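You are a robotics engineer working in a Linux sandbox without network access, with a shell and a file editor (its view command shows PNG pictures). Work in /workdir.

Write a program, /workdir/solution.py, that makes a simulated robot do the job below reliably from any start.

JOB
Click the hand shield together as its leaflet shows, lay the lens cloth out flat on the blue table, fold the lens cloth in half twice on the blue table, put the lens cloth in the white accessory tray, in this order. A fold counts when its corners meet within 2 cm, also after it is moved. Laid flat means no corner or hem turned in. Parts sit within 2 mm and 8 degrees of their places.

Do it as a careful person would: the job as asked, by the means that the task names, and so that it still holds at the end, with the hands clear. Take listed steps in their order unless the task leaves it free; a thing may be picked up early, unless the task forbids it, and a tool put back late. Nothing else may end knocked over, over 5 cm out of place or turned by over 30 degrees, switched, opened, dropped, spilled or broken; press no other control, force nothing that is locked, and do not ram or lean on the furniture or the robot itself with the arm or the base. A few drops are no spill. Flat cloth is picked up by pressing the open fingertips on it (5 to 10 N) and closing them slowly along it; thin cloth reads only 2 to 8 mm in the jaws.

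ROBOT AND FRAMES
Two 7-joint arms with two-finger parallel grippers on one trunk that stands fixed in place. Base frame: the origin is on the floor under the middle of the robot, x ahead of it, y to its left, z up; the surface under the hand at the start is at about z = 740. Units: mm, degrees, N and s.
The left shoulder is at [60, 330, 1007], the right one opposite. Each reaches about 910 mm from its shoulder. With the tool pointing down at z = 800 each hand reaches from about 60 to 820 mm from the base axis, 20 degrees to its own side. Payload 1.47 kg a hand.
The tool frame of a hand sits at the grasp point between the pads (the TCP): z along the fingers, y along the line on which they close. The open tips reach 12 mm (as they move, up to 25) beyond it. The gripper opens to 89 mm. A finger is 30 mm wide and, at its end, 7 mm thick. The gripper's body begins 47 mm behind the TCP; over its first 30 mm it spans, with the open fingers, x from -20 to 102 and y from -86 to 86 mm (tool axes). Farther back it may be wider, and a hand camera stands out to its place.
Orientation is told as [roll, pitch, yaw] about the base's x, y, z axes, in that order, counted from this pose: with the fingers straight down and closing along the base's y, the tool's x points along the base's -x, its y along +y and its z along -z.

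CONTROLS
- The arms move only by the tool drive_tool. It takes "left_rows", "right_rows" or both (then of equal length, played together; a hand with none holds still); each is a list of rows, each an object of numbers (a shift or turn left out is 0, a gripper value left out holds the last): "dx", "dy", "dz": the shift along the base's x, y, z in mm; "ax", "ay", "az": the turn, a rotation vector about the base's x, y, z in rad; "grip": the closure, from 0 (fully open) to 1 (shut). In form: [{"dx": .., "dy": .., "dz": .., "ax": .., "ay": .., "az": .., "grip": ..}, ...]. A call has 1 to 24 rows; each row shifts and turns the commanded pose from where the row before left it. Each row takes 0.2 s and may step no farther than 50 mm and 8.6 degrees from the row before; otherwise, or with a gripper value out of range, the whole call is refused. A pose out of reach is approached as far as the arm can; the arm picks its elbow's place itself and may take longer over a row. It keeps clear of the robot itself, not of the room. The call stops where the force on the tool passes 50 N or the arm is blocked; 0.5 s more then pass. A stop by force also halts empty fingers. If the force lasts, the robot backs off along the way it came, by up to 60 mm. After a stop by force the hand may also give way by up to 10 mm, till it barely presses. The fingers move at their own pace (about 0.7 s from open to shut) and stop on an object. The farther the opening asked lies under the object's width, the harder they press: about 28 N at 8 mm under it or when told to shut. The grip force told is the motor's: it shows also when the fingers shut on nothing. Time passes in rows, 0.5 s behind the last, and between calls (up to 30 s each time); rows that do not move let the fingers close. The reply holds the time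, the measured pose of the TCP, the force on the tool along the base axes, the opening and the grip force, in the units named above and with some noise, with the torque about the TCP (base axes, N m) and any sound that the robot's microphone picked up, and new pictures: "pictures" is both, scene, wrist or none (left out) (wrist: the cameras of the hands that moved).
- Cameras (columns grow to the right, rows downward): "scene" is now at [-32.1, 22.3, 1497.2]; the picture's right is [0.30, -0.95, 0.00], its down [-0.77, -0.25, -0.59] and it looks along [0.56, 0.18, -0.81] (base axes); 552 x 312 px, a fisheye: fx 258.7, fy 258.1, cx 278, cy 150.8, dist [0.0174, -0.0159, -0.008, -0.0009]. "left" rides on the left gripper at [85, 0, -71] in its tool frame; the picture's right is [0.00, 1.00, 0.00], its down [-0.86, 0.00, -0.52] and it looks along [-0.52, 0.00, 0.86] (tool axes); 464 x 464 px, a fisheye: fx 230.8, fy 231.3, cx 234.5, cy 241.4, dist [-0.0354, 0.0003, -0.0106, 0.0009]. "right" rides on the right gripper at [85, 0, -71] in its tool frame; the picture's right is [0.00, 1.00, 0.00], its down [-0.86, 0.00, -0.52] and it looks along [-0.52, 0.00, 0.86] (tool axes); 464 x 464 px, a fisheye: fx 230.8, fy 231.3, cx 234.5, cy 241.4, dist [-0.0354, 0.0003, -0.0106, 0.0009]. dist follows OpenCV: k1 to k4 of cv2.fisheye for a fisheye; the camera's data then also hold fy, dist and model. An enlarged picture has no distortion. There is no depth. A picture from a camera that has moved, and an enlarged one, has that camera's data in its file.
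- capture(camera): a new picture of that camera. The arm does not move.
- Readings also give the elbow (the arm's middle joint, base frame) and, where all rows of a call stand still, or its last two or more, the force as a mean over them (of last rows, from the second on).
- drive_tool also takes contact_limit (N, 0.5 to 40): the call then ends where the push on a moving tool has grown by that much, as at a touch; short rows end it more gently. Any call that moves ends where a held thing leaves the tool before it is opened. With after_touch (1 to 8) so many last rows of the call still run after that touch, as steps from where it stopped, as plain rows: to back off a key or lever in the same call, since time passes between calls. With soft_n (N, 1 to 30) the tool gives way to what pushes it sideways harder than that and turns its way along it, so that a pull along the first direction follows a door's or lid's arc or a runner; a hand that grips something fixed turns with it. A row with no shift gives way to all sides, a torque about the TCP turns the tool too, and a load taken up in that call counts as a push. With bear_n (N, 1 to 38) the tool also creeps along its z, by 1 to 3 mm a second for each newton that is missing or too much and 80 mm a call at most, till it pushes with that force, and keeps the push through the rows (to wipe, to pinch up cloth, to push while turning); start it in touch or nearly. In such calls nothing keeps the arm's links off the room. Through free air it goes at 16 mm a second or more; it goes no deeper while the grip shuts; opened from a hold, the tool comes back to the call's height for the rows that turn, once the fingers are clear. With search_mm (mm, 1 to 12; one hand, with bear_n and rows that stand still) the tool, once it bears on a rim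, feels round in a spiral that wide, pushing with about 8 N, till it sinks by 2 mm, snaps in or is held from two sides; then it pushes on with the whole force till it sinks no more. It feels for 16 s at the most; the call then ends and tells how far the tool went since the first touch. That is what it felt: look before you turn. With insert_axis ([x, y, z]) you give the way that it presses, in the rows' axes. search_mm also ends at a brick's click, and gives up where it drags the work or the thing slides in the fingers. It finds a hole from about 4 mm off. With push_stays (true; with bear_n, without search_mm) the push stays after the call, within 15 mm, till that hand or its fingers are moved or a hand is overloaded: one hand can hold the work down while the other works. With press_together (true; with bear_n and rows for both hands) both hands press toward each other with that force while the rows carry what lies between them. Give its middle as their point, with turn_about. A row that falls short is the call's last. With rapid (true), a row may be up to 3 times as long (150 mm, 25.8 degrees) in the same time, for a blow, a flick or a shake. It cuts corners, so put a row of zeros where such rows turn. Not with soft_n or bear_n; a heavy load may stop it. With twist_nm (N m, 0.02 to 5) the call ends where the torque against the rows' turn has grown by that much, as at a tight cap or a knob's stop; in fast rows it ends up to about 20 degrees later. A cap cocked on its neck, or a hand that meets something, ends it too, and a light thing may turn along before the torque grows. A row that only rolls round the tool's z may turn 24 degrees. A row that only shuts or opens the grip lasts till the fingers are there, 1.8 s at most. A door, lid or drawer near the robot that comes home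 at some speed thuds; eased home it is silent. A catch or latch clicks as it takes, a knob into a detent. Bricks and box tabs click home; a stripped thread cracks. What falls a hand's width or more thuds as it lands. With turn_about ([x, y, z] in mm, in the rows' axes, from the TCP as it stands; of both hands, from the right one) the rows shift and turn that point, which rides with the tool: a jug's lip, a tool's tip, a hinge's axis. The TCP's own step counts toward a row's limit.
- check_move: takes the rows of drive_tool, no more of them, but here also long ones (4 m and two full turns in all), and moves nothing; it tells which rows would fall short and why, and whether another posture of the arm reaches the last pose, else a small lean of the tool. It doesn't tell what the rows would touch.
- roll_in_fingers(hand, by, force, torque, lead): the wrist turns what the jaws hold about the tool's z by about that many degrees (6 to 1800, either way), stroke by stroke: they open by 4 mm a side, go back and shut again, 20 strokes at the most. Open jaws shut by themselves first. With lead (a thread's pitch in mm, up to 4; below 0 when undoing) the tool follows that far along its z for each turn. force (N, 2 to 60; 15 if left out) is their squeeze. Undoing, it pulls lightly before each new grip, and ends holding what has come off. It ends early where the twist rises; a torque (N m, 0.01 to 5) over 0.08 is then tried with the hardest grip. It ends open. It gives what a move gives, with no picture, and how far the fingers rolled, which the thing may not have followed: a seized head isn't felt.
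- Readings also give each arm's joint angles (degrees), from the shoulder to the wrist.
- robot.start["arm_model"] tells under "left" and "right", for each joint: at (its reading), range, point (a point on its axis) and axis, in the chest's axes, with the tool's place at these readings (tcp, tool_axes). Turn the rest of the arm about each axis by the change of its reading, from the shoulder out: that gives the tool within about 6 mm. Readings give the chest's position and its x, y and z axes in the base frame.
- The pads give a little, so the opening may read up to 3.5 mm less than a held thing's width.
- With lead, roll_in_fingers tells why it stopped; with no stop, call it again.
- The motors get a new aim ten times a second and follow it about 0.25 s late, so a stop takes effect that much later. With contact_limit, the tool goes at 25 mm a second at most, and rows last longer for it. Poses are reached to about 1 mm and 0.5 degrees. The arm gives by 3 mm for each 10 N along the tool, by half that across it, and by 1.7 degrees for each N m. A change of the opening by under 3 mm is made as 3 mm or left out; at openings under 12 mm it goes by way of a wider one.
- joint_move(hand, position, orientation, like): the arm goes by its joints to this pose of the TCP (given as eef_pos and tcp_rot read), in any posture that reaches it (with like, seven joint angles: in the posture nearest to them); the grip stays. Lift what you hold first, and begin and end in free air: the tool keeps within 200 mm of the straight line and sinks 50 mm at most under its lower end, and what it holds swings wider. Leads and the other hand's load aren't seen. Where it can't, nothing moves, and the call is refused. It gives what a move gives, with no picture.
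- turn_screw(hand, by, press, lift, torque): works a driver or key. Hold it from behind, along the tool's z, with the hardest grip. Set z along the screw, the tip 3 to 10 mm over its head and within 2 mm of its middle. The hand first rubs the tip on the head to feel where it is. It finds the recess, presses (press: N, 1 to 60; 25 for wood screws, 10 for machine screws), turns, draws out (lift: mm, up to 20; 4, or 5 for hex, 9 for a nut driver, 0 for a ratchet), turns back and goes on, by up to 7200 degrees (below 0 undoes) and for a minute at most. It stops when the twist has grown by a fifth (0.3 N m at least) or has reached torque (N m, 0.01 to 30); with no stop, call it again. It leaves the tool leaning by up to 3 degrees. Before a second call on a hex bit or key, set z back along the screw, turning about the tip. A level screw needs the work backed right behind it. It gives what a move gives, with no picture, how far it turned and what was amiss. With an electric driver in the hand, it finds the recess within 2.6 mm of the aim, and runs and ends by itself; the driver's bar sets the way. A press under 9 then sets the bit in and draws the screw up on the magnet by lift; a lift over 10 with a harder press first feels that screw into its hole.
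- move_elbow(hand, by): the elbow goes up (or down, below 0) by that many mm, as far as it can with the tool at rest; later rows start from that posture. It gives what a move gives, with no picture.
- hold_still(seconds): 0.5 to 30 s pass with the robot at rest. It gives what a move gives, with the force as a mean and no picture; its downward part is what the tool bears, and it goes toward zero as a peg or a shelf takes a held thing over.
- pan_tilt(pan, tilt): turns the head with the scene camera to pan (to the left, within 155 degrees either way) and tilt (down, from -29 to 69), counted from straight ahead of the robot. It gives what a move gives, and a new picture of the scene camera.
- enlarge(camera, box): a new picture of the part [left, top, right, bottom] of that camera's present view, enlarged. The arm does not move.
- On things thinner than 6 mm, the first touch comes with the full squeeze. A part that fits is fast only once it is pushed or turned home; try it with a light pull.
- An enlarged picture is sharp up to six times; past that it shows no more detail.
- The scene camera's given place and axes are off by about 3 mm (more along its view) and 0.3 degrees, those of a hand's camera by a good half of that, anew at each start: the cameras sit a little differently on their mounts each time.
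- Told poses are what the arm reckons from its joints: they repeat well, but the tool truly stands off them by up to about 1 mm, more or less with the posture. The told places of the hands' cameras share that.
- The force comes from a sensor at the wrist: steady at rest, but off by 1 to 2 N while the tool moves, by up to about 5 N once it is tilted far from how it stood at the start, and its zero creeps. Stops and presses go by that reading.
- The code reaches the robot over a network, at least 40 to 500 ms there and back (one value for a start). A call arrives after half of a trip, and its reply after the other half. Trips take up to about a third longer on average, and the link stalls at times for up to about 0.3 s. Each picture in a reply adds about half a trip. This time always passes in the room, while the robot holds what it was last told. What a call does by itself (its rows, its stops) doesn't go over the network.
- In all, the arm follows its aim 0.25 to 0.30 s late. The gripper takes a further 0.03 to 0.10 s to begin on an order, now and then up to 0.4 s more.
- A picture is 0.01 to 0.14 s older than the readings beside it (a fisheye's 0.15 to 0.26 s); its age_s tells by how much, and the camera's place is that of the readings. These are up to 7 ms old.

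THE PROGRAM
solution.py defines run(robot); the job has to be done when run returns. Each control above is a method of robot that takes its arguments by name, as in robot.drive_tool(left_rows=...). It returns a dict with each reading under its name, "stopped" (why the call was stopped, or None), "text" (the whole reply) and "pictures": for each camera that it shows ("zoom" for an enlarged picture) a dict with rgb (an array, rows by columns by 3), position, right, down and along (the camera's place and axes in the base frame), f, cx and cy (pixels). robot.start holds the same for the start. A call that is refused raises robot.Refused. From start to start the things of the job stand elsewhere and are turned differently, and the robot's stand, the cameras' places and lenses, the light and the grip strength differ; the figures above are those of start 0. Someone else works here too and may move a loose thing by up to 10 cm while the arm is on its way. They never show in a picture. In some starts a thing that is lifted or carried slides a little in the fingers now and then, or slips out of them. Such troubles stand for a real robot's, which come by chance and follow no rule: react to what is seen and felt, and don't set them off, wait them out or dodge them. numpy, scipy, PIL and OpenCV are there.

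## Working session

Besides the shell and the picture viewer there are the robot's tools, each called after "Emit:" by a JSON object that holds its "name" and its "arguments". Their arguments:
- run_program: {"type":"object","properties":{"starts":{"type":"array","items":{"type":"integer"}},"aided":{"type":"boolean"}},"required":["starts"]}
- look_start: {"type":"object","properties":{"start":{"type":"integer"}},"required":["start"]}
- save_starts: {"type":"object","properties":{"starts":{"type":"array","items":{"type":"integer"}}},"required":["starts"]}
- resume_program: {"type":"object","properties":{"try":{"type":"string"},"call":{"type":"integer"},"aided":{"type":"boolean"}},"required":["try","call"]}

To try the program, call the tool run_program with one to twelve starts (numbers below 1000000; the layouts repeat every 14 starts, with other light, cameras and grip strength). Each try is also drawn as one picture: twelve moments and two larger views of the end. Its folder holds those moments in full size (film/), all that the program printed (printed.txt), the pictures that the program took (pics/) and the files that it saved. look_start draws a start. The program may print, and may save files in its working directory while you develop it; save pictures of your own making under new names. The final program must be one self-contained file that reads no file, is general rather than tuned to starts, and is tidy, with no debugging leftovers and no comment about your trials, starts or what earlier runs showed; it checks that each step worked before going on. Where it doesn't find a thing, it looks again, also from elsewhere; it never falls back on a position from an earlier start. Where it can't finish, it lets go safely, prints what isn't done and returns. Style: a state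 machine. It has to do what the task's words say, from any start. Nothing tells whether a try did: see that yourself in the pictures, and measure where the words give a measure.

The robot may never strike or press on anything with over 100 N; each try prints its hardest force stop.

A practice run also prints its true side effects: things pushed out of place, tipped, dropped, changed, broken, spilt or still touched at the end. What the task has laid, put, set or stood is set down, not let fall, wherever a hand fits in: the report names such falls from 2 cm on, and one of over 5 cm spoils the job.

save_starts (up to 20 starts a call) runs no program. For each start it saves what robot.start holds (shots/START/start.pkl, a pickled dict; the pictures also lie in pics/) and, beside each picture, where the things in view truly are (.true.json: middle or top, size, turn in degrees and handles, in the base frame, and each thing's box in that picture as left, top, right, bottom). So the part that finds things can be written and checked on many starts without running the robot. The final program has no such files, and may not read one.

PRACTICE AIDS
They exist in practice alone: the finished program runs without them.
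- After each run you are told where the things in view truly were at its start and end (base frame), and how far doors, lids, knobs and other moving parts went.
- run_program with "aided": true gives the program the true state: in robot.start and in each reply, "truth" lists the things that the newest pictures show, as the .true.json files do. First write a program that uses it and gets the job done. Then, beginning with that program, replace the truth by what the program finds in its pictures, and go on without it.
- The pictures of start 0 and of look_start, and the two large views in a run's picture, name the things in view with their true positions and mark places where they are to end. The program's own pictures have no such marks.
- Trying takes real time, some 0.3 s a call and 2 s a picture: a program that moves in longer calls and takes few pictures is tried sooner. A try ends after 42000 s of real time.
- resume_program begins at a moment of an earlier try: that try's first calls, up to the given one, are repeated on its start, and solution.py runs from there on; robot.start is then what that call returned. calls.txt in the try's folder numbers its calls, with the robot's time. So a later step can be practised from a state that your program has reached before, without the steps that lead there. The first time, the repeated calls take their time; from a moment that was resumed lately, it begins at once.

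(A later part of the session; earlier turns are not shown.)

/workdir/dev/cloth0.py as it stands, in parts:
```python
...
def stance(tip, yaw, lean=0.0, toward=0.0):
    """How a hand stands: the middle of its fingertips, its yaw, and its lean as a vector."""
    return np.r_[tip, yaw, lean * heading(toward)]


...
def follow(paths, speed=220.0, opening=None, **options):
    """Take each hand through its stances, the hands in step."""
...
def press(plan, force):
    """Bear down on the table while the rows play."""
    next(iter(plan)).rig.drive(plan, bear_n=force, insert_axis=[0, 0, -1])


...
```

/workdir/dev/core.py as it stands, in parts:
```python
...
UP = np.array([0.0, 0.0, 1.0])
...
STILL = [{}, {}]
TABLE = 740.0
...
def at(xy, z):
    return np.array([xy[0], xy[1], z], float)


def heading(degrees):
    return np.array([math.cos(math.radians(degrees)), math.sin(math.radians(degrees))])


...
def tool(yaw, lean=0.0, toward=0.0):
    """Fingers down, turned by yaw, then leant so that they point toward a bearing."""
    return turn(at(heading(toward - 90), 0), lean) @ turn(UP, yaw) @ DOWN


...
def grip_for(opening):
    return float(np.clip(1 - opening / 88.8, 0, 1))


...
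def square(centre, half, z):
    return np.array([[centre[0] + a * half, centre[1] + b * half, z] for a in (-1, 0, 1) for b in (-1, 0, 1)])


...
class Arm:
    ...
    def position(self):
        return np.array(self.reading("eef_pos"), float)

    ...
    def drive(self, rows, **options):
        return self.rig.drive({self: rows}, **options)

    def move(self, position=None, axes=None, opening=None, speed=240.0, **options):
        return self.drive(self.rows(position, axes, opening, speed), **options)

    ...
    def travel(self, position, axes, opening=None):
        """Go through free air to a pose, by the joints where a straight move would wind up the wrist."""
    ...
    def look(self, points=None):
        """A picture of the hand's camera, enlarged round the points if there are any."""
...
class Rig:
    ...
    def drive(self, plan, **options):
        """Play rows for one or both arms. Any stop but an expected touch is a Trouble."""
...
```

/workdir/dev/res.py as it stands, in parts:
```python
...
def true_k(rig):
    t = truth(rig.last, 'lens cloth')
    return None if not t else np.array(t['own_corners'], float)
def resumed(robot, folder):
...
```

```bash
cd /workdir/dev; cat top.py; cat dbg.py; cat e26.py; cat e25.py; cat res.py; cat mk.sh
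```

```text
# ---------------------------------------------------------------- the job

SHIELD_STATES = "PREPARE SURVEY_BOARD FIND_PART STAND_GRIP_UP PICK_PART LINE_UP SEAT_PART CHECK_PART CLEAR_HANDS".split()
CLOTH_STATES = "JUDGE_CLOTH SPREAD_CLOTH LAY_BACK TURN_CLOTH SLIDE_CLOTH FOLD_ONCE FOLD_AGAIN STOW_CLOTH FREE_CLOTH".split()
State = Enum("State", SHIELD_STATES + ["MAKE_ROOM"] + CLOTH_STATES + ["RETURN_TRAY", "WITHDRAW", "DONE"])
CLOTH_STEPS = ("lay the lens cloth out flat", "fold it in half", "fold it in half again", "put it in the tray")
PATIENCE = 2600.0


class Job:
    """The state machine. Each state is the method of its name, which gives the next state or raises a Trouble."""

    def __init__(self, robot):
        self.rig = Rig(robot)
        self.shield = self.tray = self.cloth = None
        self.troubles = Counter()
        self.tries = self.rounds = self.slides = self.cloth_steps = 0
        self.passes, self.open_corner = [], None

    def run(self):
        state = State.PREPARE
        while state is not State.DONE:
            try:
                state = getattr(self, state.name.lower())()
            except (Trouble, self.rig.robot.Refused) as trouble:
                print(f"{state.name}: {trouble}")
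                self.troubles[state] += 1
                state = self.recover(state)
        undone = self.undone()
        print("Not done: " + "; ".join(undone) if undone else "The job is done.")

    def recover(self, state):
        """The state that follows a trouble."""
        if state.name in SHIELD_STATES:
            if self.troubles.total() > 30:
                return State.WITHDRAW
            if state is State.PREPARE:
                return state
            again = state in (State.LINE_UP, State.SEAT_PART) and self.shield.holding and not self.rig.snapped
            return State.LINE_UP if again and self.tries < 3 else State.CLEAR_HANDS
        if state.name in CLOTH_STATES:
            lost = max(self.troubles[State.JUDGE_CLOTH], self.troubles[State.FREE_CLOTH]) > 5
            return State.RETURN_TRAY if lost else State.FREE_CLOTH
        if self.troubles[state] < 3:
            return state
        return {State.MAKE_ROOM: State.RETURN_TRAY, State.RETURN_TRAY: State.WITHDRAW, State.WITHDRAW: State.DONE}[state]

    def undone(self):
        steps = [f"put in the {part.model.name}" for part in (self.shield.todo if self.shield else PARTS)]
        steps += CLOTH_STEPS[self.cloth_steps:]
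        if self.tray and self.tray.home and not self.tray.stands_at(self.tray.home):
            steps.append("put the tray back")
        return steps

    # ---- the hand shield

    def prepare(self):
        for arm in self.rig.arms:
            calibrate(arm)
        self.shield = Shield(self.rig)
        self.shield.helper.park()
        return State.SURVEY_BOARD

    def survey_board(self):
        if self.troubles.total() >= 22:
            return State.WITHDRAW
        self.shield.survey()
        self.shield.check()
        return self.next_part()

    def next_part(self):
        return State.FIND_PART if self.shield.todo else State.MAKE_ROOM

    def find_part(self):
        self.shield.find()
        return State.STAND_GRIP_UP if self.shield.part.model is GRIP and self.shield.found.tilt > 45 else State.PICK_PART

    def stand_grip_up(self):
        self.shield.stand_up()
        return State.SURVEY_BOARD

    def pick_part(self):
        self.tries = 0
        return State.SEAT_PART if self.shield.pick() else State.LINE_UP

    def line_up(self):
        tries, self.tries = self.tries, 3
        if not self.shield.size_up():
            raise Trouble("the part has slid in the fingers")
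        self.shield.line_up()
        self.tries = tries + 1
        self.shield.enter()
        return State.SEAT_PART

    def seat_part(self):
        self.shield.seat()
        return State.CHECK_PART

    def check_part(self):
        if not self.shield.check():
            raise Trouble("the part does not sit in its place")
        return self.next_part()

    def clear_hands(self):
        shield = self.shield
        for arm in (shield.arm, shield.helper):
            if arm.loaded and not self.rig.snapped and not (arm is shield.arm and shield.helper.loaded):
                shield.put_back(arm)
            elif arm.position[2] < 1000:
                shield.let_go(arm)
            if arm is shield.helper or shield.helper.loaded:
                arm.park()
        return State.SURVEY_BOARD

    # ---- the lens cloth

    def make_room(self):
        rig = self.rig
        rig.right.park()
        if self.cloth is None:
            zone = Zone(rig.left, self.shield.outline)
            self.tray = Tray(rig, zone)
            self.cloth = Cloth(rig, zone, self.tray)
        self.tray.slide_to(self.tray.aside)
        return State.JUDGE_CLOTH

    def judge_cloth(self):
        """Look at the cloth and choose what brings it nearer to lying flat."""
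        cloth, self.cloth_steps = self.cloth, 0
        if self.rig.last["t"] > PATIENCE:
            return State.RETURN_TRAY
        cloth.survey()
        cloth.slack = min(len(self.passes), 4)
        self.troubles[State.JUDGE_CLOTH] = self.troubles[State.FREE_CLOTH] = 0
        if cloth.spread_out and not cloth.placed and self.slides < 4:
            return State.SLIDE_CLOTH
        self.slides = 0
        if cloth.flat:
            self.cloth_steps = 1
            return State.FOLD_ONCE
        if not cloth.spread_out or len(self.passes) >= 6:
            return State.SPREAD_CLOTH
        laid = [State.LAY_BACK] * (1 if cloth.side_turned_in else 2)
        return State.TURN_CLOTH if self.passes[-len(laid):] == laid else State.LAY_BACK

    def spread_cloth(self):
        toward, self.open_corner = self.open_corner, None
        self.rounds, self.passes = self.rounds + 1, []
        self.cloth.trail(self.rounds % 2 == 0, toward)
        self.cloth.take_tail()
        self.cloth.take_next_corner()
        self.cloth.spread()
        return State.JUDGE_CLOTH

    def lay_back(self):
        self.passes.append(State.LAY_BACK)
        self.cloth.lay_back(dab=self.passes[-2:] == 2 * [State.LAY_BACK])
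        return State.JUDGE_CLOTH

    def turn_cloth(self):
        self.passes.append(State.TURN_CLOTH)
        self.cloth.turn_round()
        return State.JUDGE_CLOTH

    def slide_cloth(self):
        self.slides += 1
        self.cloth.slide()
        return State.JUDGE_CLOTH

    def fold_once(self):
        self.passes = []
        self.cloth.fold_once()
        self.open_corner = 135
        self.cloth.survey()
        if not self.cloth.halved:
            raise Trouble("the halves do not lie on each other")
        self.cloth_steps = 2
        return State.FOLD_AGAIN

    def fold_again(self):
        self.cloth.fold_again()
        self.tray.slide_to(self.tray.aside)
        self.cloth.survey()
        if not self.cloth.quartered:
            raise Trouble("the quarters do not lie on each other")
        self.cloth_steps = 3
        return State.STOW_CLOTH

    def stow_cloth(self):
        self.cloth.stow()
        self.open_corner = -45
        if not self.cloth.stowed:
            raise Trouble("the cloth does not lie folded in the tray")
        self.cloth_steps = 4
        return State.RETURN_TRAY

    def free_cloth(self):
        self.cloth.set_down()
        return State.JUDGE_CLOTH

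    def return_tray(self):
        if self.tray and self.tray.home:
            self.tray.slide_to(self.tray.home)
        return State.WITHDRAW

    def withdraw(self):
        for arm in self.rig.arms:
            if arm.position[2] < TABLE + 120:
                arm.drive(arm.rows(opening=min(arm.opening + 12, 88)) + arm.rows(arm.aim + 90 * UP))
            arm.park()
        return State.DONE


def run(robot):
    Job(robot).run()
# ---- development only
import os, pickle
def log(*a):
    with open('log.txt', 'a') as f: print(*a, file=f)
def keep(name, obj):
    pickle.dump(obj, open(name + '.pkl', 'wb'))
def truth(o, name):
    for t in o.get('truth') or []:
        if t['name'] == name: return t
_note = Rig.note
def _n(self, r):
    _note(self, r)
    s = 't%.1f' % r.get('t', -1)
    for a in self.arms:
        k = np.r_[a.position * 8, a.opening, a.axes.ravel() * 50, a.force]
        if np.abs(getattr(a, '_k', 1e9) - k).max() > 1.5:
            a._k = k
            s += f" {a.name[0]} {a.reading('eef_pos')} {a.reading('tcp_rot')} F{a.reading('wrist_force')} T{a.reading('torque')} w{a.opening}/{a.reading('grasp_force')} J{[int(j) for j in a.reading('joint angles')]}".replace(', ', ',')
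    known = ('t:', 'left_', 'right_', 'chest', 'head', 'pictures', 'left joints', 'right joints', 'stops so')
    extra = [l for l in r.get('text', '').split('\n') if not l.startswith(known)]
    log(s, str(r.get('stopped') or '')[:70], ' | '.join(l[:200] for l in extra if l != r.get('stopped')))
    return r
Rig.note = _n
SEEN = {'n': 0, 'truth': None}
def _cap(self, camera):
    r = self.robot.capture(camera=camera); SEEN['truth'] = r.get('truth'); return r['pictures'][camera]
def _enl(self, camera, box):
    r = self.robot.enlarge(camera=camera, box=box); SEEN['truth'] = r.get('truth'); return r['pictures']['zoom']
Rig.capture, Rig.enlarge = _cap, _enl
_look = Arm.look
def _l(self, points=None):
    import inspect
    pic = _look(self, points); SEEN['n'] += 1
    names = [f.function for f in inspect.stack()[1:3]]; tag = '%03d_%s' % (SEEN['n'], names[1] if names[0] in ('look_down', 'see', 'look_over') else names[0])
    keep('p_' + tag, (pic, self.position, self.axes, self.opening, SEEN['truth']))
    log('  pic', tag, *[f"{t['name'].split()[1]}{t['centre']}y{t['yaw']}t{t['tilt']}".replace('.0', '').replace(', ', ',') for t in SEEN['truth'] or [] if any(k in t['name'] for k in ('glass', 'shield'))] if LOG_PARTS else [cloth_line(SEEN['truth'])])
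    return pic
Arm.look = _l
LOG_PARTS = True
_fit = Model.fit
def _f(self, pic, pose, free=(0, 1, 5), reaches=(8, 4, 2, 1.5), front=np.inf):
    import inspect
    p, s = _fit(self, pic, pose, free, reaches, front)
    if inspect.stack()[1].function != 'locate':
        d = pose.inverse() @ p; log('    fit', self.name, np.round(p.origin, 1), 'yaw %.1f' % p.yaw, 'moved', np.round(d.origin, 2), np.round(np.degrees(rotvec(d.axes)), 1), 'share %.2f' % s)
    return p, s
Model.fit = _f
_loc = Model.locate
def _lc(self, pic, *guess):
    p, s = _loc(self, pic, *guess); log('    locate', self.name, np.round(p(self.size * UP / 2), 1), 'yaw %.1f tilt %.1f share %.2f' % (p.yaw, p.tilt, s)); return p, s
Model.locate = _lc
def cloth_line(T):
    t = next((t for t in T or [] if t['name'] == 'lens cloth'), None)
    if not t: return ''
    k = np.array(t['own_corners']); k = (k - np.r_[SEEN.get('o', (0, 0)), 740]).round().astype(int)
    D = lambda i, j: length(k[i] - k[j])
    return 'cloth %s top %d open %.2f pairs %d %d | %d %d all %d' % (str(k.tolist()).replace(', ', ','), t['top_z'] - 740, t['lies_open'], D(0, 1), D(2, 3), D(1, 2), D(3, 0), max(D(i, j) for i in range(4) for j in range(i)))
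def ct(rig, tag):
    log('  ct', tag, cloth_line(rig.last.get('truth')))
def peek(rig, tag, xy, h=150):
    pic = SEEN.get('scene') or rig.capture('scene'); SEEN['scene'] = pic
    rig.enlarge('scene', box_round(pic, np.r_[square(xy, 180, TABLE), square(xy, 160, TABLE + h)])); log('  peek', tag, cloth_line(SEEN['truth']))
import traceback
def _wrap_method(cls, name, after=None):
    f = getattr(cls, name)
    def g(self, *a, **k):
        r = f(self, *a, **k); after(self, r, *a, **k); return r
    setattr(cls, name, g)
def _shape_line(self, r):
    s = '  shape t%.0f area %.2f' % (self.rig.last['t'], self.shape.area / SIDE ** 2)
    if self.corners is not None:
        s += ' rect %s size %s misfit %s' % (str(np.round(self.corners - self.zone.origin).astype(int).tolist()).replace(', ', ','), np.round(measures(self.corners)), np.round(self.shape.misfit(self.corners)))
    log(s)
_wrap_method(Cloth, 'survey', _shape_line)
_wrap_method(Cloth, 'stretch', lambda s, r: log('  stretch', round(s.span), round(r)))
for _m in ('trail', 'comb', 'hang', 'stow'):
    _wrap_method(Cloth, _m, (lambda m: lambda s, r, *a, **k: ct(s.rig, m))(_m))
def _zone(self, r, *a):
    SEEN['o'] = self.origin; log('zone', self.origin)
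_wrap_method(Zone, '__init__', _zone)
_pinch, _hem, _rub, _shut = pinch, hem_near, rub, shut
def pinch(places, opening):
    r = _pinch(places, opening); log('  pinch', opening, *['%s%s=%.1f/%.0f' % (a.name[0], np.round(p[:2] - SEEN.get('o', 0)).astype(int), a.opening, a.reading('grasp_force')) for a, p in places.items()]); return r
def shut(arms):
    t = arms[0].rig.last['t']; _shut(arms); log('  shut %.1fs' % (arms[0].rig.last['t'] - t), *['%s=%.1f/%.0f' % (a.name[0], a.opening, a.reading('grasp_force')) for a in arms])
def hem_near(pic, p, w):
    r = _hem(pic, p, w); log('  hem moved %.1f' % ((r - p) @ w)); return r
def rub(arm, place, opening, shift, spin=0.0, force=3.0):
    log('  rub', np.round(place[:2] - SEEN['o']), np.round(shift), round(spin), force); return _rub(arm, place, opening, shift, spin, force)
_press, _evenly = press, press_evenly
def press_evenly(arms, force):
    global press
    air = {a: (a.force, a.torque) for a in arms}; hist = {a: [] for a in arms}
    def spy(plan, force):
        _press(plan, force)
        for a in arms:
            F, side = a.force - air[a][0], unit(at(a.axes[:, 1], 0))
            hist[a].append('%.0f/%.0fN' % (((TABLE - a.position[2]) * (F @ side) - (a.torque - air[a][1]) @ np.cross(UP, side)) / max(F[2], 4), F[2]))
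    press = spy
    try: _evenly(arms, force)
    finally: press = _press
    log('  even', *[a.name[0] + ' ' + ' '.join(h) for a, h in hist.items()])
def _state(name):
    f = getattr(Job, name)
    def g(self):
        global LOG_PARTS
        LOG_PARTS = name.upper() in SHIELD_STATES
        log('==', name.upper(), 't%.0f' % self.rig.last['t'])
        try: return f(self)
        except (Trouble, self.rig.robot.Refused) as e:
            log('!!', str(e)[:150]); raise
        except Exception as e:
            log('!! CRASH', traceback.format_exc()); raise Trouble('crash')
    setattr(Job, name, g)
for _s in State:
    if _s is not State.DONE: _state(_s.name.lower())
def corner_shot(cloth, k, off):
    L, c = cloth.left, cloth.corners[k]; axes = tool(270)
    L.travel(at(c + off, TABLE + 150) - axes @ CAMERA_IN_TOOL, axes); L.look(square(c - 0.25 * np.array(off), 38, TABLE))
_cal = calibrate
def calibrate(arm):
    _cal(arm); log('calib', arm.name, np.round(arm.eye - CAMERA_IN_TOOL, 1), np.round(arm.gains, 2))
CAP = 1000
import json, random
def true_k(rig):
    t = truth(rig.last, 'lens cloth')
    return None if not t else np.array(t['own_corners'], float)
def note_k(job, tag, **more):
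    rig = job.rig; rig.drive({rig.left: STILL[:1]}); k = true_k(rig)
    if k is None: log('  K', tag, 'unseen'); return
    t = truth(rig.last, 'lens cloth')
    k = k[job.ids] - np.r_[job.cloth.zone.origin, 740]; c = job.cloth.corners
    rec = dict(tag=tag, t=rig.last['t'], pic=SEEN['n'], k=k.tolist(), rect=None if c is None else (c - job.cloth.zone.origin).tolist(), top=t['top_z'] - 740,
               misfit=None if c is None else [float(m) for m in job.cloth.shape.misfit(c)], **more)
    with open('fold.jsonl', 'a') as f: print(json.dumps(rec), file=f)
    log('  K', tag, k.round().astype(int).tolist(), 'all %.0f' % max(length(a - b) for a in k for b in k), more)
    return k
WAYS = dict(V0=(40, 40, -12, 5), V29=(40, 40, -22, 1), V30=(40, 74, -12, 5), V62=(50, 62, -12, 5))
def catch(cloth, how):
    R, L, rig = cloth.right, cloth.left, cloth.rig
    oR, oL, lean, inset = WAYS[how]
    a, b = cloth.shape.middles(cloth.corners)
    line, way = unit(b - a), bearing(b - a)
    pr, over = footing(R, a + max(14, cloth.zone(0, 60)[1] - a[1]) * line, way + 180, 47), footing(L, b, way + 180, 3)
    follow({R: 2 * [shifted(pr, dz=110)], L: [shifted(over, dz=130), shifted(over, dz=30)]}, opening=40)
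    L.drive(STILL[:1])
    hem = hem_near(L.look(square(b, 30, TABLE)), b, line)
    pl = footing(L, hem - inset * line, way + 180, lean)
    if (oR, oL) != (40, 40): rig.drive({R: R.rows(opening=oR), L: L.rows(opening=oL)})
    follow({R: [poised(pr, oR, 28), poised(pr, oR)], L: [poised(pl, oL, 28), poised(pl, oL)]})
    press_evenly([R, L], 8)
    with suppress(Slip):
        if how == 'V30':
            press({R: STILL, L: [{'grip': grip_for(36)}, {}]}, 8); L.move(L.aim + 4.5 * UP)
        if how == 'V62': press({arm: [{'grip': 1.0}, {}] for arm in (R, L)}, 8)
        else: shut([R, L])
        rig.drive({arm: arm.rows(arm.aim + 12 * UP, count=2) for arm in (R, L)})
    R.sync(); L.sync()
    return way, dict(a=a.tolist(), hem=hem.tolist(), pl=pl.tolist(), pr=pr.tolist())
class Trial(Job):
    def next_part(self): return State.MAKE_ROOM
    def survey_board(self):
        self.shield.survey(); return State.MAKE_ROOM
    def fold_once(self):
        rig, cloth = self.rig, self.cloth
        rig.drive({rig.left: STILL[:1]}); k = true_k(rig); c = k[:, :2].mean(0)
        self.ids = [int(np.argmax((k[:, :2] - c) @ heading(a))) for a in (-135, 135, -45, 45)]  # top near, top far, low near, low far
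        note_k(self, 'flat')
        try: return Job.fold_once(self)
        finally: note_k(self, 'strip', ok=bool(cloth.halved))
    def fold_again(self):
        log('== FOLD_AGAIN t%.0f' % self.rig.last['t'])
        try: return self.trials()
        except Trouble as e:
            log('!!', e); raise
        except Exception:
            log('!! CRASH', traceback.format_exc()); raise Trouble('crash')
    def trials(self):
        rig, cloth = self.rig, self.cloth; R, L = rig.right, rig.left
        if not hasattr(self, 'n'): self.n = int(os.getcwd().split('start')[-1]) if 'start' in os.getcwd() else 0; self.done = 0
        while True:
            how = list(WAYS)[self.n % 4]; self.n += 1
            way, more = catch(cloth, how)
            w = [R.opening, L.opening]; good = False
            with suppress(Slip):
                cloth.both([cloth.lifted(45)], 80); rig.drive({L: STILL})
            L.look(square(tip_of(L)[:2] + [0, 5], 70, TABLE + 25))
            k = note_k(self, 'lifted', how=how, w=w, w2=[R.opening, L.opening], g=[a.reading('grasp_force') for a in (R, L)], tip=tip_of(L).tolist(), **more)
            good = k is not None and min(R.opening, L.opening) > 1 and max(length(k[0] - k[2]), length(k[1] - k[3])) < 17
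            late = rig.last['t'] > CAP - 260
            if good and (late or self.done >= 3) or rig.last['t'] > CAP - 170: break
            self.done += 1
            with suppress(Slip): cloth.both([cloth.lifted(-50)], 80)
            let_go(rig.arms, 50); cloth.clear_right(); cloth.survey(); note_k(self, 'dropped')
            if cloth.corners is None: cloth.corners = cloth.shape.rectangle()
            log('== REFOLD t%.0f' % rig.last['t'])
            cloth.refold(); cloth.survey(); note_k(self, 'refolded', ok=bool(cloth.halved))
            if not cloth.halved:
                if not cloth.fills((280, 310), (135, 165), 25): raise Trouble('no strip after refold')
        grip = cloth.hang(way, 55); note_k(self, 'hung', w=[a.opening for a in (R, L)])
        cloth.both([cloth.crease(grip, 130, 55, 26), cloth.crease(grip, 178, 55, 11)], 110)
        let_go(rig.arms); cloth.clear_right(); cloth.survey(); note_k(self, 'packet', ok=bool(cloth.quartered)); self.done = 0
        if not cloth.quartered: raise Trouble('no packet')
        self.tidy(False)
        return State.STOW_CLOTH
    def tidy(self, in_tray):
        cloth = self.cloth; force = random.Random(os.getcwd()).choice([1.5, 3.0])
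        for n in range(3):
            c = cloth.open_corner(in_tray)
            note_k(self, 'corner', tray=in_tray, scatter=round(c.scatter, 1), curl=round(c.curl, 1), short=c.shortfall.round(1).tolist())
            if n == 2 or c.scatter < (12 if n or in_tray else 6): break
            cloth.smooth(c, in_tray, force); note_k(self, 'smoothed', force=force)
        if n and not in_tray: cloth.survey()
    def stow_cloth(self):
        try: Job.stow_cloth(self)
        finally: note_k(self, 'stowed', ok=self.cloth_steps == 4)
        self.tidy(True)
        return State.JUDGE_CLOTH if self.rig.last['t'] < CAP - 330 else State.RETURN_TRAY
    def spread_cloth(self):
        if self.rig.last['t'] > CAP - 220: return State.RETURN_TRAY
        return Job.spread_cloth(self)
def run(robot):
    global PATIENCE
    PATIENCE = CAP - 100
    Trial(robot).run()
CAP = 930
import json, random
def true_k(rig):
    t = truth(rig.last, 'lens cloth')
    return None if not t else np.array(t['own_corners'], float)
def note_k(job, tag, **more):
    rig = job.rig; rig.drive({rig.left: STILL[:1]}); k = true_k(rig)
    if k is None: return
    k = k[job.ids] - np.r_[job.cloth.zone.origin, 740]; c = job.cloth.corners
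    rec = dict(tag=tag, t=rig.last['t'], pic=SEEN['n'], k=k.tolist(), rect=None if c is None else (c - job.cloth.zone.origin).tolist(),
               misfit=None if c is None else [float(m) for m in job.cloth.shape.misfit(c)], **more)
    with open('fold.jsonl', 'a') as f: print(json.dumps(rec), file=f)
    log('  K', tag, k.round().astype(int).tolist(), 'all %.0f' % max(length(a - b) for a in k for b in k), more)
class Trial(Job):
    def fold_once(self):
        rig, cloth = self.rig, self.cloth
        rig.drive({rig.left: STILL[:1]}); k = true_k(rig); c = k[:, :2].mean(0)
        self.ids = [int(np.argmax((k[:, :2] - c) @ heading(a))) for a in (-135, 135, -45, 45)]  # top near, top far, low near, low far
        note_k(self, 'flat')
        try: return Job.fold_once(self)
        finally: note_k(self, 'strip', ok=bool(cloth.halved))
    def fold_again(self):
        rig, cloth = self.rig, self.cloth
        def hang(way, v):
            cloth.both([cloth.lifted(25)], 80); rig.drive({rig.left: STILL})
            rig.left.look(square(tip_of(rig.left)[:2] + [0, 5], 60, TABLE + 15)); note_k(self, 'lifted', w=[a.opening for a in (rig.right, rig.left)], g=[a.reading('grasp_force') for a in (rig.right, rig.left)])
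            cloth.both([cloth.lifted(-15)], 80)
            del cloth.hang
            r = cloth.hang(way, v); note_k(self, 'hung', w=[a.opening for a in (rig.right, rig.left)]); return r
        cloth.hang = hang
        try: r = Job.fold_again(self)
        finally:
            cloth.__dict__.pop('hang', None); note_k(self, 'packet', ok=bool(cloth.quartered))
        corner_shot(cloth, 1, (-50, 50)); corner_shot(cloth, 3, (10, 70))
        return r
    def stow_cloth(self):
        cloth = self.cloth; how = random.Random(os.getcwd() + str(self.rig.last['t'])).choice([(27, 46), (19, 32)])
        cloth.stow = lambda: Cloth.stow(cloth, *how)
        try: Job.stow_cloth(self)
        finally: note_k(self, 'stowed', how=how, ok=self.cloth_steps == 4)
        corner_shot(cloth, 3, (20, 20))
        return State.JUDGE_CLOTH if self.rig.last['t'] < CAP - 260 else State.RETURN_TRAY
    def spread_cloth(self):
        if self.rig.last['t'] > CAP - 170: return State.RETURN_TRAY
        return Job.spread_cloth(self)
def run(robot):
    global PATIENCE
    PATIENCE = CAP
    Trial(robot).run()
# helpers for resumed runs
import json, re
def true_k(rig):
    t = truth(rig.last, 'lens cloth')
    return None if not t else np.array(t['own_corners'], float)
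def resumed(robot, folder):
    global LOG_PARTS
    LOG_PARTS = False
    job = Job(robot); rig = job.rig; text = open('/workdir/runs/%s/log.txt' % folder).read()
    nums = lambda s: [float(x) for x in re.findall(r'-?[\d.]+', s)]
    for arm in rig.arms:
        v = nums(re.search('calib %s (.*)' % arm.name, text)[1]); arm.eye, arm.gains = CAMERA_IN_TOOL + v[:3], np.array(v[3:])
        arm.lens = rig.capture(arm.name)
    zone = Zone.__new__(Zone); zone.origin = SEEN['o'] = np.array(nums(re.search('zone (.*)', text)[1])); log('zone', zone.origin)
    job.tray = Tray(rig, zone); job.tray.pose = job.tray.aside; job.cloth = Cloth(rig, zone, job.tray)
    return job
#!/bin/bash
# mk.sh [dev files...] : whole program, then the dev hooks and drivers
cd /workdir/dev; cat core.py vis.py asm.py cloth0.py tray.py cloth.py top.py "$@" > ../solution.py; python3 -m py_compile ../solution.py; date
```

```bash
cd /workdir; cat dev/e27.py; ls runs | tail -5; for r in runs/045* runs/046*; do echo $r; grep -v '^t[0-9]' $r/log.txt | cut -c1-200; done; cat dev/pv.py; cat dev/v54.py
```

```text
def run(robot):
    job = resumed(robot, '044_start148'); rig, cloth, L = job.rig, job.cloth, job.rig.left
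    def say(tag):
        rig.drive({L: STILL[:1]}); k = true_k(rig); print(tag, 't%.0f' % rig.last['t'], (k - np.r_[cloth.zone.origin, 740]).round().tolist()); return k
    k = say('begin')
    def iron(tip, out, yaw, inset, force, opening):
        follow({L: [stance(at(tip - d * out, TABLE + h), yaw) for d, h in ((40, 45), (40, 4), (inset, 3))]}, 200, opening=0)
        press({L: 3 * [{}] + ([{'grip': grip_for(opening)}, {}] if opening else [])}, force); L.move(L.aim + 45 * UP)
    out = heading(135); tip = k[0, :2] + 3 * out
    L.travel(at(tip - 40 * out, TABLE + 110), tool(225), 0)
    for how in ((13, 12, 0), (12, 5, 26), (12, 12, 26), (8, 12, 26)):
        iron(k[0, :2] + 3 * out, out, 225, *how); k = say('c0 %s' % (how,))
        if k[0, 2] < 746: break
    out = heading(45)
    follow({L: [stance(at(k[3, :2] - 40 * out, TABLE + 70), 135)]})
    for how in ((20, 12, 40), (12, 12, 26)):
        iron(k[3, :2] + 3 * out, out, 135, *how); k = say('c3 %s' % (how,))
        if k[3, 2] < 746: break
044_start157
044_start158
044_start159
045_start148
046_start148
runs/045_start148
zone [371.84445589 171.9091014 ]
  pic 001_run cloth [[4,320,13],[17,28,1],[312,47,1],[295,336,3]] top 13 open 0.99 pairs 292 289 | 295 291 all 414
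runs/046_start148
zone [371.84445589 171.9091014 ]
# plan views of saved looks: pv.py cols half step  run:start:picnum[@u,v] ...
import sys, glob, pickle, re; sys.path[:0] = ['/workdir', '/workdir/dev']
import solution as S; S.log = lambda *a: None
from solution import *
from PIL import Image
np.set_printoptions(suppress=True, precision=1, linewidth=200)
def zone_in(d):
    for l in open(d + '/log.txt'):
        if l.startswith('zone'): return np.array([float(x) for x in re.findall(r'[-\d.]+', l)])
    k = int(d.split('start')[-1]) % 14
    return np.array((320, 322.5) if k in (0, 2, 3, 6, 9, 10) else (370, 122.5) if k in (7, 11) else (370, 172.5))
def load(spec):
    r, s, n = spec.split(':'); d = f'/workdir/runs/{int(r):03d}_start{s}'
    f = glob.glob(f'{d}/p_{int(n):03d}_*.pkl')[0]; return (*pickle.load(open(f, 'rb')), zone_in(d), f)
def corners_of(T):
    t = next((t for t in T or [] if t['name'] == 'lens cloth'), None)
    return None if t is None else np.array(t['own_corners'])
def view(spec, half, step, mark=True):
    spec, _, c = spec.partition('@'); pic, pos, axes, op, T, o, f = load(spec)
    if c == 'raw': im = cv2.resize(pic['rgb'], (int(2 * half / step) + 1,) * 2); P = None
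    else:
        c = o + [float(x) for x in c.split(',')] if c else on_plane(pic, np.array(pic['rgb'].shape[1::-1]) / 2, TABLE)[:2] if pic.get('model') != 'fisheye' else o + [160, 170]
        P = Plan(pic, c, half, TABLE + 2, step); im = P.rgb.copy()
    K = corners_of(T)
    if mark and K is not None and P:
        for i, k in enumerate(K):
            q = P.cell(on_plane(pic, project(pic, k), TABLE + 2)).astype(int); cv2.circle(im, tuple(map(int, q)), 2, [(255, 0, 0), (0, 160, 0), (0, 0, 255), (200, 0, 200)][i], -1)
    if P: im = np.ascontiguousarray(im[::-1, ::-1])
    cv2.putText(im, spec, (3, 14), 0, 0.45, (0, 0, 0), 1); return im
def tile(ims, cols):
    h, w = max(i.shape[0] for i in ims), max(i.shape[1] for i in ims); out = np.zeros((-(-len(ims) // cols) * h, cols * w, 3), np.uint8)
    for n, im in enumerate(ims): out[n // cols * h:n // cols * h + im.shape[0], n % cols * w:n % cols * w + im.shape[1]] = im
    Image.fromarray(out).save('/workdir/pics/m.png')
if __name__ == '__main__':
    tile([view(s, float(sys.argv[2]), float(sys.argv[3])) for s in sys.argv[4:]], int(sys.argv[1]))
import sys,glob,re,json,numpy as np
for run in sys.argv[1:]:
  for d in sorted(glob.glob('/workdir/runs/%03d_start*'%int(run))):
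    L=[l for l in open(d+'/log.txt') if not re.match(r't[-\d]',l)]
    out=[]; st=''
    for l in L:
        if l.startswith('=='):
            s=l.split()[1]
            if s in('SPREAD_CLOTH','LAY_BACK','TURN_CLOTH','FOLD_ONCE','FOLD_AGAIN','REFOLD'): out.append({'FOLD_AGAIN':'G'}.get(s,s[0]))
            st=s if s not in('JUDGE_CLOTH',) else st
        m=re.match(r'  pic (\d+)_survey cloth (\S+) top (\d+) open ([\d.]+)',l)
        if m and ((float(m[4])>0.8 and st=='SLIDE_CLOTH') or st=='FOLD_ONCE'):
            K=np.array(json.loads(m[2])); a=K[1]-K[0]; b=K[3]-K[0]
            out.append('(%s%s)'%('+' if a[0]*b[1]-a[1]*b[0]>0 else '-',','.join('%d'%z if z>2 else '.' for z in K[:,2])) if st!='FOLD_ONCE' else '[%s]'%','.join('%d'%z if z>2 else '.' for z in K[:,2]))
    print(d[-12:],''.join(out))
```

```bash
cd /workdir; cat runs/046_start148/printed.txt; ls runs/046_start148 runs/045_start148; python3 dev/v54.py 41 42 43 44; cat dev/core.py | sed -n 1,330p
```

```text
begin t209 [[12.0, 311.0, 15.0], [19.0, 25.0, 1.0], [317.0, 40.0, 1.0], [298.0, 327.0, 15.0]]
c0 (13, 12, 0) t216 [[11.0, 312.0, 14.0], [19.0, 25.0, 1.0], [317.0, 40.0, 1.0], [298.0, 327.0, 15.0]]
c0 (12, 5, 26) t221 [[-4.0, 326.0, 14.0], [8.0, 35.0, 1.0], [303.0, 53.0, 1.0], [283.0, 339.0, 15.0]]
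c0 (12, 12, 26) t226 [[-14.0, 335.0, 14.0], [-1.0, 43.0, 1.0], [295.0, 63.0, 1.0], [274.0, 348.0, 15.0]]
c0 (8, 12, 26) t235 [[-30.0, 345.0, 9.0], [-11.0, 54.0, 1.0], [284.0, 74.0, 1.0], [261.0, 360.0, 15.0]]
c3 (20, 12, 40) t250 [[-24.0, 349.0, 12.0], [-10.0, 59.0, 1.0], [286.0, 75.0, 1.0], [269.0, 368.0, 4.0]]
runs/045_start148:
calls.txt
film
film.png
log.txt
p_001_run.pkl
pics
printed.txt
solution.py

runs/046_start148:
calls.txt
film
film.png
log.txt
pics
printed.txt
solution.py
041_start136 SLTSSS
041_start137 
041_start138 SSL(+.,18,18,.)(+.,18,16,.)(+.,17,15,.)LSSL(-19,.,.,14)L
041_start139 SSL(+.,.,.,.)TL(+6,.,.,.)T(+16,.,.,.)L(+14,.,.,.)T(+16,.,.,4)
041_start140 SSSL(-5,22,4,.)T(-11,.,7,.)L(-.,.,.,.)L(-.,.,.,.)T(-4,.,.,.)L(-3,.,.,.)
041_start141 SSL(-.,.,.,.)T(-4,.,9,.)L(-.,6,9,.)TL(-.,3,6,14)L(-.,5,6,3)SS(+.,27,9,11)L(+7,22,.,11)L(+.,23,.,.)T
041_start142 
041_start143 SSL(+.,.,.,4)T(+.,.,.,4)L(+.,4,.,.)T(+.,.,4,.)(+.,.,.,.)LS
041_start144 SS(+8,6,5,.)L(+16,3,5,.)F[.,.,5,.]GSSSL(+.,6,.,3)TLT
041_start145 S(+11,29,.,.)L(+7,.,9,5)F[.,.,8,9]GSSSL(+11,.,14,31)T(+3,.,9,5)L(+.,.,7,.)F[.,.,.,.]G
041_start146 SS(+7,8,.,.)L(+.,3,.,.)F[.,.,.,.]GSLT(-.,6,6,8)L(-7,9,8,.)F[5,.,.,.]G
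041_start147 SL(-.,3,5,.)TL(-7,.,6,16)F[5,.,.,18]GSS
042_start146 
043_start143 
044_start148 S(+8,.,.,12)L(+15,.,.,15)F[17,.,.,.]GRRSSL(+.,.,7,13)F[5,.,.,13]GRRR
044_start149 SSSSSSSSSS
044_start150 SSSSSL(-7,3,.,6)T(-.,.,.,3)L(-3,.,.,6)L(-.,.,.,8)TL(-.,5,.,16)SL(-.,5,.,20)TLT
044_start151 SSSLSSL(-10,6,6,.)F[11,.,.,5]GRR
044_start152 S(-.,.,4,16)L(-.,4,.,16)F[.,7,3,.]GRRRSS(-10,.,12,5)L(-.,13,.,.)F[.,.,.,.]GR
044_start153 SSLT(+3,.,4,.)LSSL(-.,10,7,5)L(-.,5,.,.)T(-.,.,.,.)L(-.,.,.,.)L(-.,.,.,.)T
044_start154 SSSSSSSSSL(+.,4,15,3)F[.,6,21,9]G
044_start155 SSSSL(+.,17,.,.)F[.,.,.,.]GRRS(-.,20,6,.)L(-.,11,8,4)L(-.,12,10,13)F[.,.,.,15]
044_start156 SSSSS(-.,.,4,25)L(-6,.,14,12)F[.,6,17,.]GRRRSL(-8,.,18,.)T
044_start157 SSL(+.,.,7,20)(+.,.,6,20)L(+4,.,8,19)T(+9,.,7,19)L(+5,.,7,20)L(+.,.,6,20)T(+.,.,13,20)SSSL(-.,4,.,12)T
044_start158 SSSL(+4,.,.,3)F[6,3,3,.]GRRSS(+3,.,.,10)L(+6,3,.,4)F[9,5,3,.]GRR
044_start159 SSSSSSS(-.,.,.,10)L(-.,.,13,.)F[3,.,.,.]GR
import math
from collections import Counter
from contextlib import suppress
from enum import Enum

import cv2
import numpy as np
from scipy import interpolate, ndimage, optimize
from scipy.spatial.transform import Rotation

DOWN = np.diag([-1.0, 1.0, -1.0])
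UP = np.array([0.0, 0.0, 1.0])
CAMERA_IN_TOOL = np.array([85.0, 0.0, -71.0])
STILL = [{}, {}]
TABLE = 740.0


class Trouble(Exception):
    """A step did not work."""


class Slip(Trouble):
    """What a hand held has left it."""


# ---------------------------------------------------------------- geometry

def unit(v):
    v = np.asarray(v, float)
    return v / max(np.linalg.norm(v), 1e-9)


def length(v):
    return float(np.linalg.norm(v))


def at(xy, z):
    return np.array([xy[0], xy[1], z], float)


def heading(degrees):
    return np.array([math.cos(math.radians(degrees)), math.sin(math.radians(degrees))])


def bearing(v):
    return math.degrees(math.atan2(v[1], v[0]))


def wrap(degrees, period=360.0):
    return (degrees + period / 2) % period - period / 2


def turn(axis, degrees):
    return Rotation.from_rotvec(unit(axis) * math.radians(degrees)).as_matrix()


def rotvec(matrix):
    return Rotation.from_matrix(matrix).as_rotvec()


def tool(yaw, lean=0.0, toward=0.0):
    """Fingers down, turned by yaw, then leant so that they point toward a bearing."""
    return turn(at(heading(toward - 90), 0), lean) @ turn(UP, yaw) @ DOWN


def frame(along, closing):
    """The tool's axes from the way the fingers point and the line on which they close."""
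    z = unit(along)
    y = unit(closing - z * np.dot(closing, z))
    return np.column_stack([np.cross(y, z), y, z])


def angles_of(axes):
    return [float(a) for a in Rotation.from_matrix(axes @ DOWN.T).as_euler("xyz", degrees=True)]


def grip_for(opening):
    return float(np.clip(1 - opening / 88.8, 0, 1))


class Pose:
    """Where a thing is: its origin and its axes."""

    def __init__(self, origin, axes=np.eye(3)):
        self.origin, self.axes = np.array(origin, float), axes

    @property
    def yaw(self):
        return bearing(self.axes[:, 0])

    @property
    def tilt(self):
        return math.degrees(math.acos(np.clip(self.axes[2, 2], -1, 1)))

    def __call__(self, points):
        return self.origin + np.asarray(points, float) @ self.axes.T

    def __matmul__(self, other):
        return Pose(self(other.origin), self.axes @ other.axes)

    def inverse(self):
        return Pose(-self.origin @ self.axes, self.axes.T)

    def nudged(self, by):
        """Shifted (mm) and turned (degrees) along its own axes."""
        return self @ Pose(by[:3], Rotation.from_rotvec(by[3:], degrees=True).as_matrix())


def level(xy, z, yaw):
    return Pose(at(xy, z), turn(UP, yaw))


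# ---------------------------------------------------------------- cameras

def project(pic, points):
    d = np.asarray(points, float) - pic["position"]
    x, y, z = d @ pic["right"], d @ pic["down"], d @ pic["along"]
    if pic.get("model") == "fisheye":
        r = np.maximum(np.hypot(x, y), 1e-9)
        t = np.arctan2(r, z)
        s = t * np.polyval(np.r_[pic["dist"][::-1], 1], t * t) / r
    else:
        s = 1 / np.maximum(z, 1e-6)
    return np.stack([pic["cx"] + pic["f"] * x * s, pic["cy"] + pic.get("fy", pic["f"]) * y * s], -1)


def rays(pic, pixels):
    pixels = np.asarray(pixels, float)
    x = (pixels[..., 0] - pic["cx"]) / pic["f"]
    y = (pixels[..., 1] - pic["cy"]) / pic.get("fy", pic["f"])
    z = np.ones_like(x)
    if pic.get("model") == "fisheye":
        r = np.maximum(np.hypot(x, y), 1e-9)
        t = r.copy()
        for _ in range(8):
            t = r / np.polyval(np.r_[pic["dist"][::-1], 1], np.minimum(t, 1.5) ** 2)
        x, y, z = x * np.sin(t) / r, y * np.sin(t) / r, np.cos(t)
    d = x[..., None] * pic["right"] + y[..., None] * pic["down"] + z[..., None] * pic["along"]
    return d / np.linalg.norm(d, axis=-1, keepdims=True)


def on_plane(pic, pixels, z):
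    d = rays(pic, pixels)
    return pic["position"] + d * ((z - pic["position"][2]) / d[..., 2])[..., None]


def mounted(pic, hand):
    """A hand camera's data with the tool at this pose."""
    return dict(pic, position=hand(CAMERA_IN_TOOL), right=hand.axes[:, 1],
                down=hand.axes @ [-0.856, 0, -0.517], along=hand.axes @ [-0.517, 0, 0.856])


def box_round(pic, points):
    """The part of the picture that holds these points."""
    pixels = project(pic, points)
    height, width = pic["rgb"].shape[:2]
    low = np.clip(pixels.min(0), 0, [width - 20, height - 20])
    high = np.clip(pixels.max(0), low + 20, [width, height])
    return [int(low[0]), int(low[1]), int(high[0]), int(high[1])]


def square(centre, half, z):
    return np.array([[centre[0] + a * half, centre[1] + b * half, z] for a in (-1, 0, 1) for b in (-1, 0, 1)])


class Plan:
    """A picture redrawn on a level plane as seen from above: rows run along x, columns along y."""

    def __init__(self, pic, centre, half, z, step=1.0):
        self.pic, self.z, self.step = pic, z, step
        half = np.broadcast_to(half, 2)
        self.origin = np.asarray(centre[:2], float) - half
        i, j = np.mgrid[:int(2 * half[0] / step) + 1, :int(2 * half[1] / step) + 1]
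        self.x, self.y = self.origin[0] + i * step, self.origin[1] + j * step
        pixels = project(pic, np.dstack([self.x, self.y, np.full(i.shape, z)])).astype(np.float32)
        height, width = pic["rgb"].shape[:2]
        self.seen = (pixels >= 0).all(2) & (pixels[..., 0] <= width - 1) & (pixels[..., 1] <= height - 1)
        self.rgb = cv2.remap(np.ascontiguousarray(pic["rgb"]), pixels[..., 0], pixels[..., 1], cv2.INTER_LINEAR)

    def place(self, cells):
        """Base x, y of (column, row) cells."""
        return self.origin + np.asarray(cells, float)[..., ::-1] * self.step

    def cell(self, xy):
        return ((np.asarray(xy, float)[..., :2] - self.origin) / self.step)[..., ::-1]


# ---------------------------------------------------------------- arms

class Kinematics:
    """The arm's own model: where the tool is for given joints, and the reverse."""

    def __init__(self, model, chest, chest_axes):
        axes = np.array(chest_axes, float).T
        self.zero = np.radians(model["at"])
        self.limits = np.radians(model["range"])
        self.points = np.array(model["point"]) @ axes.T + chest
        self.axes = np.array([unit(axes @ a) for a in model["axis"]])
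        self.tcp = axes @ model["tcp"] + chest
        self.tool = axes @ np.array(model["tool_axes"]).T
        self.shoulder = self.points[0]

    def forward(self, joints):
        spin, shift = np.eye(3), np.zeros(3)
        points, axes = [], []
        turns = Rotation.from_rotvec(self.axes * (joints - self.zero)[:, None]).as_matrix()
        for point, axis, step in zip(self.points, self.axes, turns):
            points.append(spin @ point + shift)
            axes.append(spin @ axis)
            shift = shift + spin @ (point - step @ point)
            spin = spin @ step
        return spin @ self.tcp + shift, spin @ self.tool, np.array(points), np.array(axes)

    def solve(self, position, axes, seed):
        """Joints near the seed that reach the pose, or None."""
        joints = np.array(seed, float)
        for _ in range(60):
            p, r, points, joint_axes = self.forward(joints)
            error = np.r_[(position - p) / 300, rotvec(axes @ r.T)]
            if length(error) < 1e-3:
                return joints
            jacobian = np.vstack([np.cross(joint_axes, p - points).T / 300, joint_axes.T])
            step = jacobian.T @ np.linalg.solve(jacobian @ jacobian.T + 2e-3 * np.eye(6), error)
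            joints = joints + step * min(1, 0.4 / max(np.abs(step).max(), 1e-9))
        return None

    def margin(self, joints):
        """Degrees left to the nearest joint limit or to the stretched elbow."""
        room = np.minimum(joints - self.limits[:, 0], self.limits[:, 1] - joints)
        return float(min(np.degrees(room).min(), np.degrees(joints[3]) - 22))

    def posture(self, position, axes):
        """Elbow-up joints for the pose, or None."""
        reach = position - self.shoulder
        first = math.radians(bearing(reach)) * self.axes[0][2]
        best = None
        for last in (-2.0, 0.0, 2.0):
            joints = self.solve(position, axes, [first, 0.3, 0, 1.7, 0, 1.2, last])
            if joints is not None:
                joints[6] = wrap(joints[6], 2 * math.pi)
                cost = abs(joints[2]) + abs(joints[4])
                if self.margin(joints) > 0 and (best is None or cost < best[0]):
                    best = cost, joints
        return None if best is None else best[1]

    def ease(self, hand):
        """The margin of the joints with the tool at this pose."""
        joints = self.posture(hand.origin, hand.axes)
        return -1.0 if joints is None else self.margin(joints)


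class Arm:
    """One arm with its camera. It keeps track of the commanded pose, from which drive_tool's rows count."""

    def __init__(self, rig, name):
        start = rig.robot.start
        self.rig, self.name, self.side = rig, name, 1 if name == "left" else -1
        self.model = Kinematics(start["arm_model"][name], np.array(start["chest position"]), start["chest axes"])
        self.lens, self.eye, self.gains = None, CAMERA_IN_TOOL, np.ones(3)
        self.sync()

    def reading(self, key):
        return self.rig.last[f"{self.name}_{key}"]

    @property
    def position(self):
        return np.array(self.reading("eef_pos"), float)

    @property
    def axes(self):
        return Rotation.from_euler("xyz", self.reading("tcp_rot"), degrees=True).as_matrix() @ DOWN

    @property
    def pose(self):
        return Pose(self.position, self.axes)

    @property
    def joints(self):
        return np.radians(self.reading("joint angles"))

    @property
    def opening(self):
        return float(self.reading("grip_width"))

    @property
    def force(self):
        return np.array(self.reading("wrist_force"), float)

    @property
    def torque(self):
        return 1000 * np.array(self.reading("torque"), float)

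    def holds(self, width):
        return abs(self.opening - width) < 4.5 and self.reading("grasp_force") > 6

    @property
    def loaded(self):
        return self.opening > 15 and self.reading("grasp_force") > 6

    def sync(self):
        self.aim, self.aim_axes = self.position, self.axes

    def rows(self, position=None, axes=None, opening=None, speed=240.0, count=None):
        """Rows for a straight move from the commanded pose, which is moved on to its end."""
        position = self.aim if position is None else np.asarray(position, float)
        axes = self.aim_axes if axes is None else axes
        shift, spin = position - self.aim, rotvec(axes @ self.aim_axes.T)
        count = count or max(1, math.ceil(length(shift) / (0.2 * speed)), math.ceil(length(spin) / 0.145))
        row = dict(zip(("dx", "dy", "dz", "ax", "ay", "az"), map(float, np.r_[shift, spin] / count)))
        if opening is not None:
            row["grip"] = grip_for(opening)
        self.aim, self.aim_axes = position.copy(), axes
        return [dict(row) for _ in range(count)]

    def drive(self, rows, **options):
        return self.rig.drive({self: rows}, **options)

    def move(self, position=None, axes=None, opening=None, speed=240.0, **options):
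        return self.drive(self.rows(position, axes, opening, speed), **options)

    def home_in(self, goal):
        """Correct the command until the readings show the goal, along the tool's x."""
        for _ in range(3):
            way = goal.axes[:, 0]
            miss = (goal.origin - self.position) @ way
            if abs(miss) < 0.6:
                return
            self.drive(self.rows(self.aim + 0.7 * miss * way) + STILL)

    def feel(self, position, limit=4.0):
```

```bash
cd /workdir/dev; sed -n 330,480p core.py; cat > e27.py <<'EOF'
def run(robot):
    job = resumed(robot, '044_start148'); rig, cloth, L = job.rig, job.cloth, job.rig.left
    def say(tag):
        rig.drive({L: STILL[:1]}); k = true_k(rig); print(tag, 't%.0f' % rig.last['t'], (k - np.r_[cloth.zone.origin, 740]).round().tolist()); return k
    k = say('begin')
    def shots(c, out):
        for yaw in (200, 270):
            axes = tool(yaw, 0)
            L.travel(at(c[:2] - 95 * heading(yaw - 180) * 0.25, TABLE + 45), axes, 88); L.drive(STILL[:1]); L.look(square(c[:2] - 15 * out, 32, TABLE + 5))
        L.move(L.aim + 50 * UP)
    def iron(tip, out, yaw, inset, force, opening):
        follow({L: [stance(at(tip - d * out, TABLE + h), yaw) for d, h in ((45, 45), (45, 4), (inset, 3))]}, 200, opening=0)
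        press({L: 4 * [{}]}, force); t = rig.last['t']; print('   F', L.force, L.torque, L.position[2] - TABLE)
        press({L: [{'grip': grip_for(opening)}, {}]}, force); print('   open %.1fs' % (rig.last['t'] - t), L.opening, L.force, L.torque, L.position[2] - TABLE); L.move(L.aim + 45 * UP)
    out = heading(135); shots(k[0], out)
    for how in ((225, 24, 12, 40), (135, 24, 12, 30), (225, 30, 12, 56), (180, 20, 12, 40), (270, 20, 12, 40)):
        iron(k[0, :2] + 5 * out, out, *how); k = say('c0 %s' % (how,))
        if k[0, 2] < 746: break
    shots(k[0], out)
    out = heading(45); shots(k[3], out)
    for how in ((225, 24, 12, 30), (135, 24, 12, 40)):
        iron(k[3, :2] + 5 * out, out, *how); k = say('c3 %s' % (how,))
        if k[3, 2] < 746: break
EOF
./mk.sh dbg.py res.py e27.py
```

```text
    def feel(self, position, limit=4.0):
        """Move slowly; tells whether the tool touched something on the way."""
        return bool(self.move(position, speed=25, contact_limit=limit)["stopped"])

    def travel(self, position, axes, opening=None):
        """Go through free air to a pose, by the joints where a straight move would wind up the wrist."""
        position = np.asarray(position, float)
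        goal = self.model.posture(position, axes)
        if goal is None:
            raise Trouble(f"the {self.name} hand does not reach {np.round(position)}")
        if np.abs(goal - self.joints)[[2, 4]].max() > 1.2 or not self.passable(position, axes):
            self.move(at(self.aim, max(self.aim[2], 910)))
            self.aim, self.aim_axes = at(position, max(position[2], 910)), axes
            self.rig.call([self], "joint_move", hand=self.name, position=self.aim.tolist(),
                          orientation=angles_of(axes), like=np.degrees(goal).tolist())
            self.sync()
        self.drive(self.rows(position, axes, opening) + STILL)

    def passable(self, position, axes):
        """Whether the joints keep off their limits on the straight way to a pose."""
        joints, spin = self.joints, rotvec(axes @ self.aim_axes.T)
        count = max(1, math.ceil(length(position - self.aim) / 120), math.ceil(length(spin) / 0.5))
        for s in np.arange(1, count + 1) / count:
            joints = self.model.solve(self.aim + s * (position - self.aim),
                                      Rotation.from_rotvec(s * spin).as_matrix() @ self.aim_axes, joints)
            if joints is None or self.model.margin(joints) < 3:
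                return False
        return True

    def park(self):
        self.travel([330, 480 * self.side, 1020], tool(180))

    def look(self, points=None):
        """A picture of the hand's camera, enlarged round the points if there are any."""
        if points is None:
            pic = self.rig.capture(self.name)
        else:
            pic = self.rig.enlarge(self.name, box_round(mounted(self.lens, self.pose), points))
        return dict(pic, position=self.pose(self.eye), rgb=np.minimum(pic["rgb"] * self.gains, 255).astype(np.uint8))


class Rig:
    """The robot with its two arms and its latest readings."""

    def __init__(self, robot):
        self.robot, self.last, self.snapped = robot, robot.start, False
        self.arms = self.left, self.right = Arm(self, "left"), Arm(self, "right")

    def note(self, reply):
        self.last = {**self.last, **reply}
        self.snapped |= "snap" in reply["text"]
        return reply

    def call(self, arms, control, **arguments):
        """Use a control that moves these arms."""
        try:
            return self.note(getattr(self.robot, control)(**arguments))
        except self.robot.Refused as refusal:
            for arm in arms:
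                arm.sync()
            raise Trouble(str(refusal)) from refusal

    def drive(self, plan, **options):
        """Play rows for one or both arms. Any stop but an expected touch is a Trouble."""
        count = max(len(rows) for rows in plan.values())
        plan = {arm: rows + [{}] * (count - len(rows)) for arm, rows in plan.items()}
        for first in range(0, count, 24):
            part = {f"{arm.name}_rows": rows[first:first + 24] for arm, rows in plan.items()}
            reply = self.call(plan, "drive_tool", **part, **options)
            if reply["stopped"]:
                break
        for arm in plan:
            if reply["stopped"] or "bear_n" in options or length(arm.aim - arm.position) > 12 + length(arm.force):
                arm.sync()
        if reply["stopped"] and not ("contact_limit" in options and "changed by" in reply["stopped"]):
            raise (Slip if "left the tool" in reply["stopped"] else Trouble)(reply["stopped"])
        return reply

    def capture(self, camera):
        return self.robot.capture(camera=camera)["pictures"][camera]

    def enlarge(self, camera, box):
        return self.robot.enlarge(camera=camera, box=box)["pictures"]["zoom"]


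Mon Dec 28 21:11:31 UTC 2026
```

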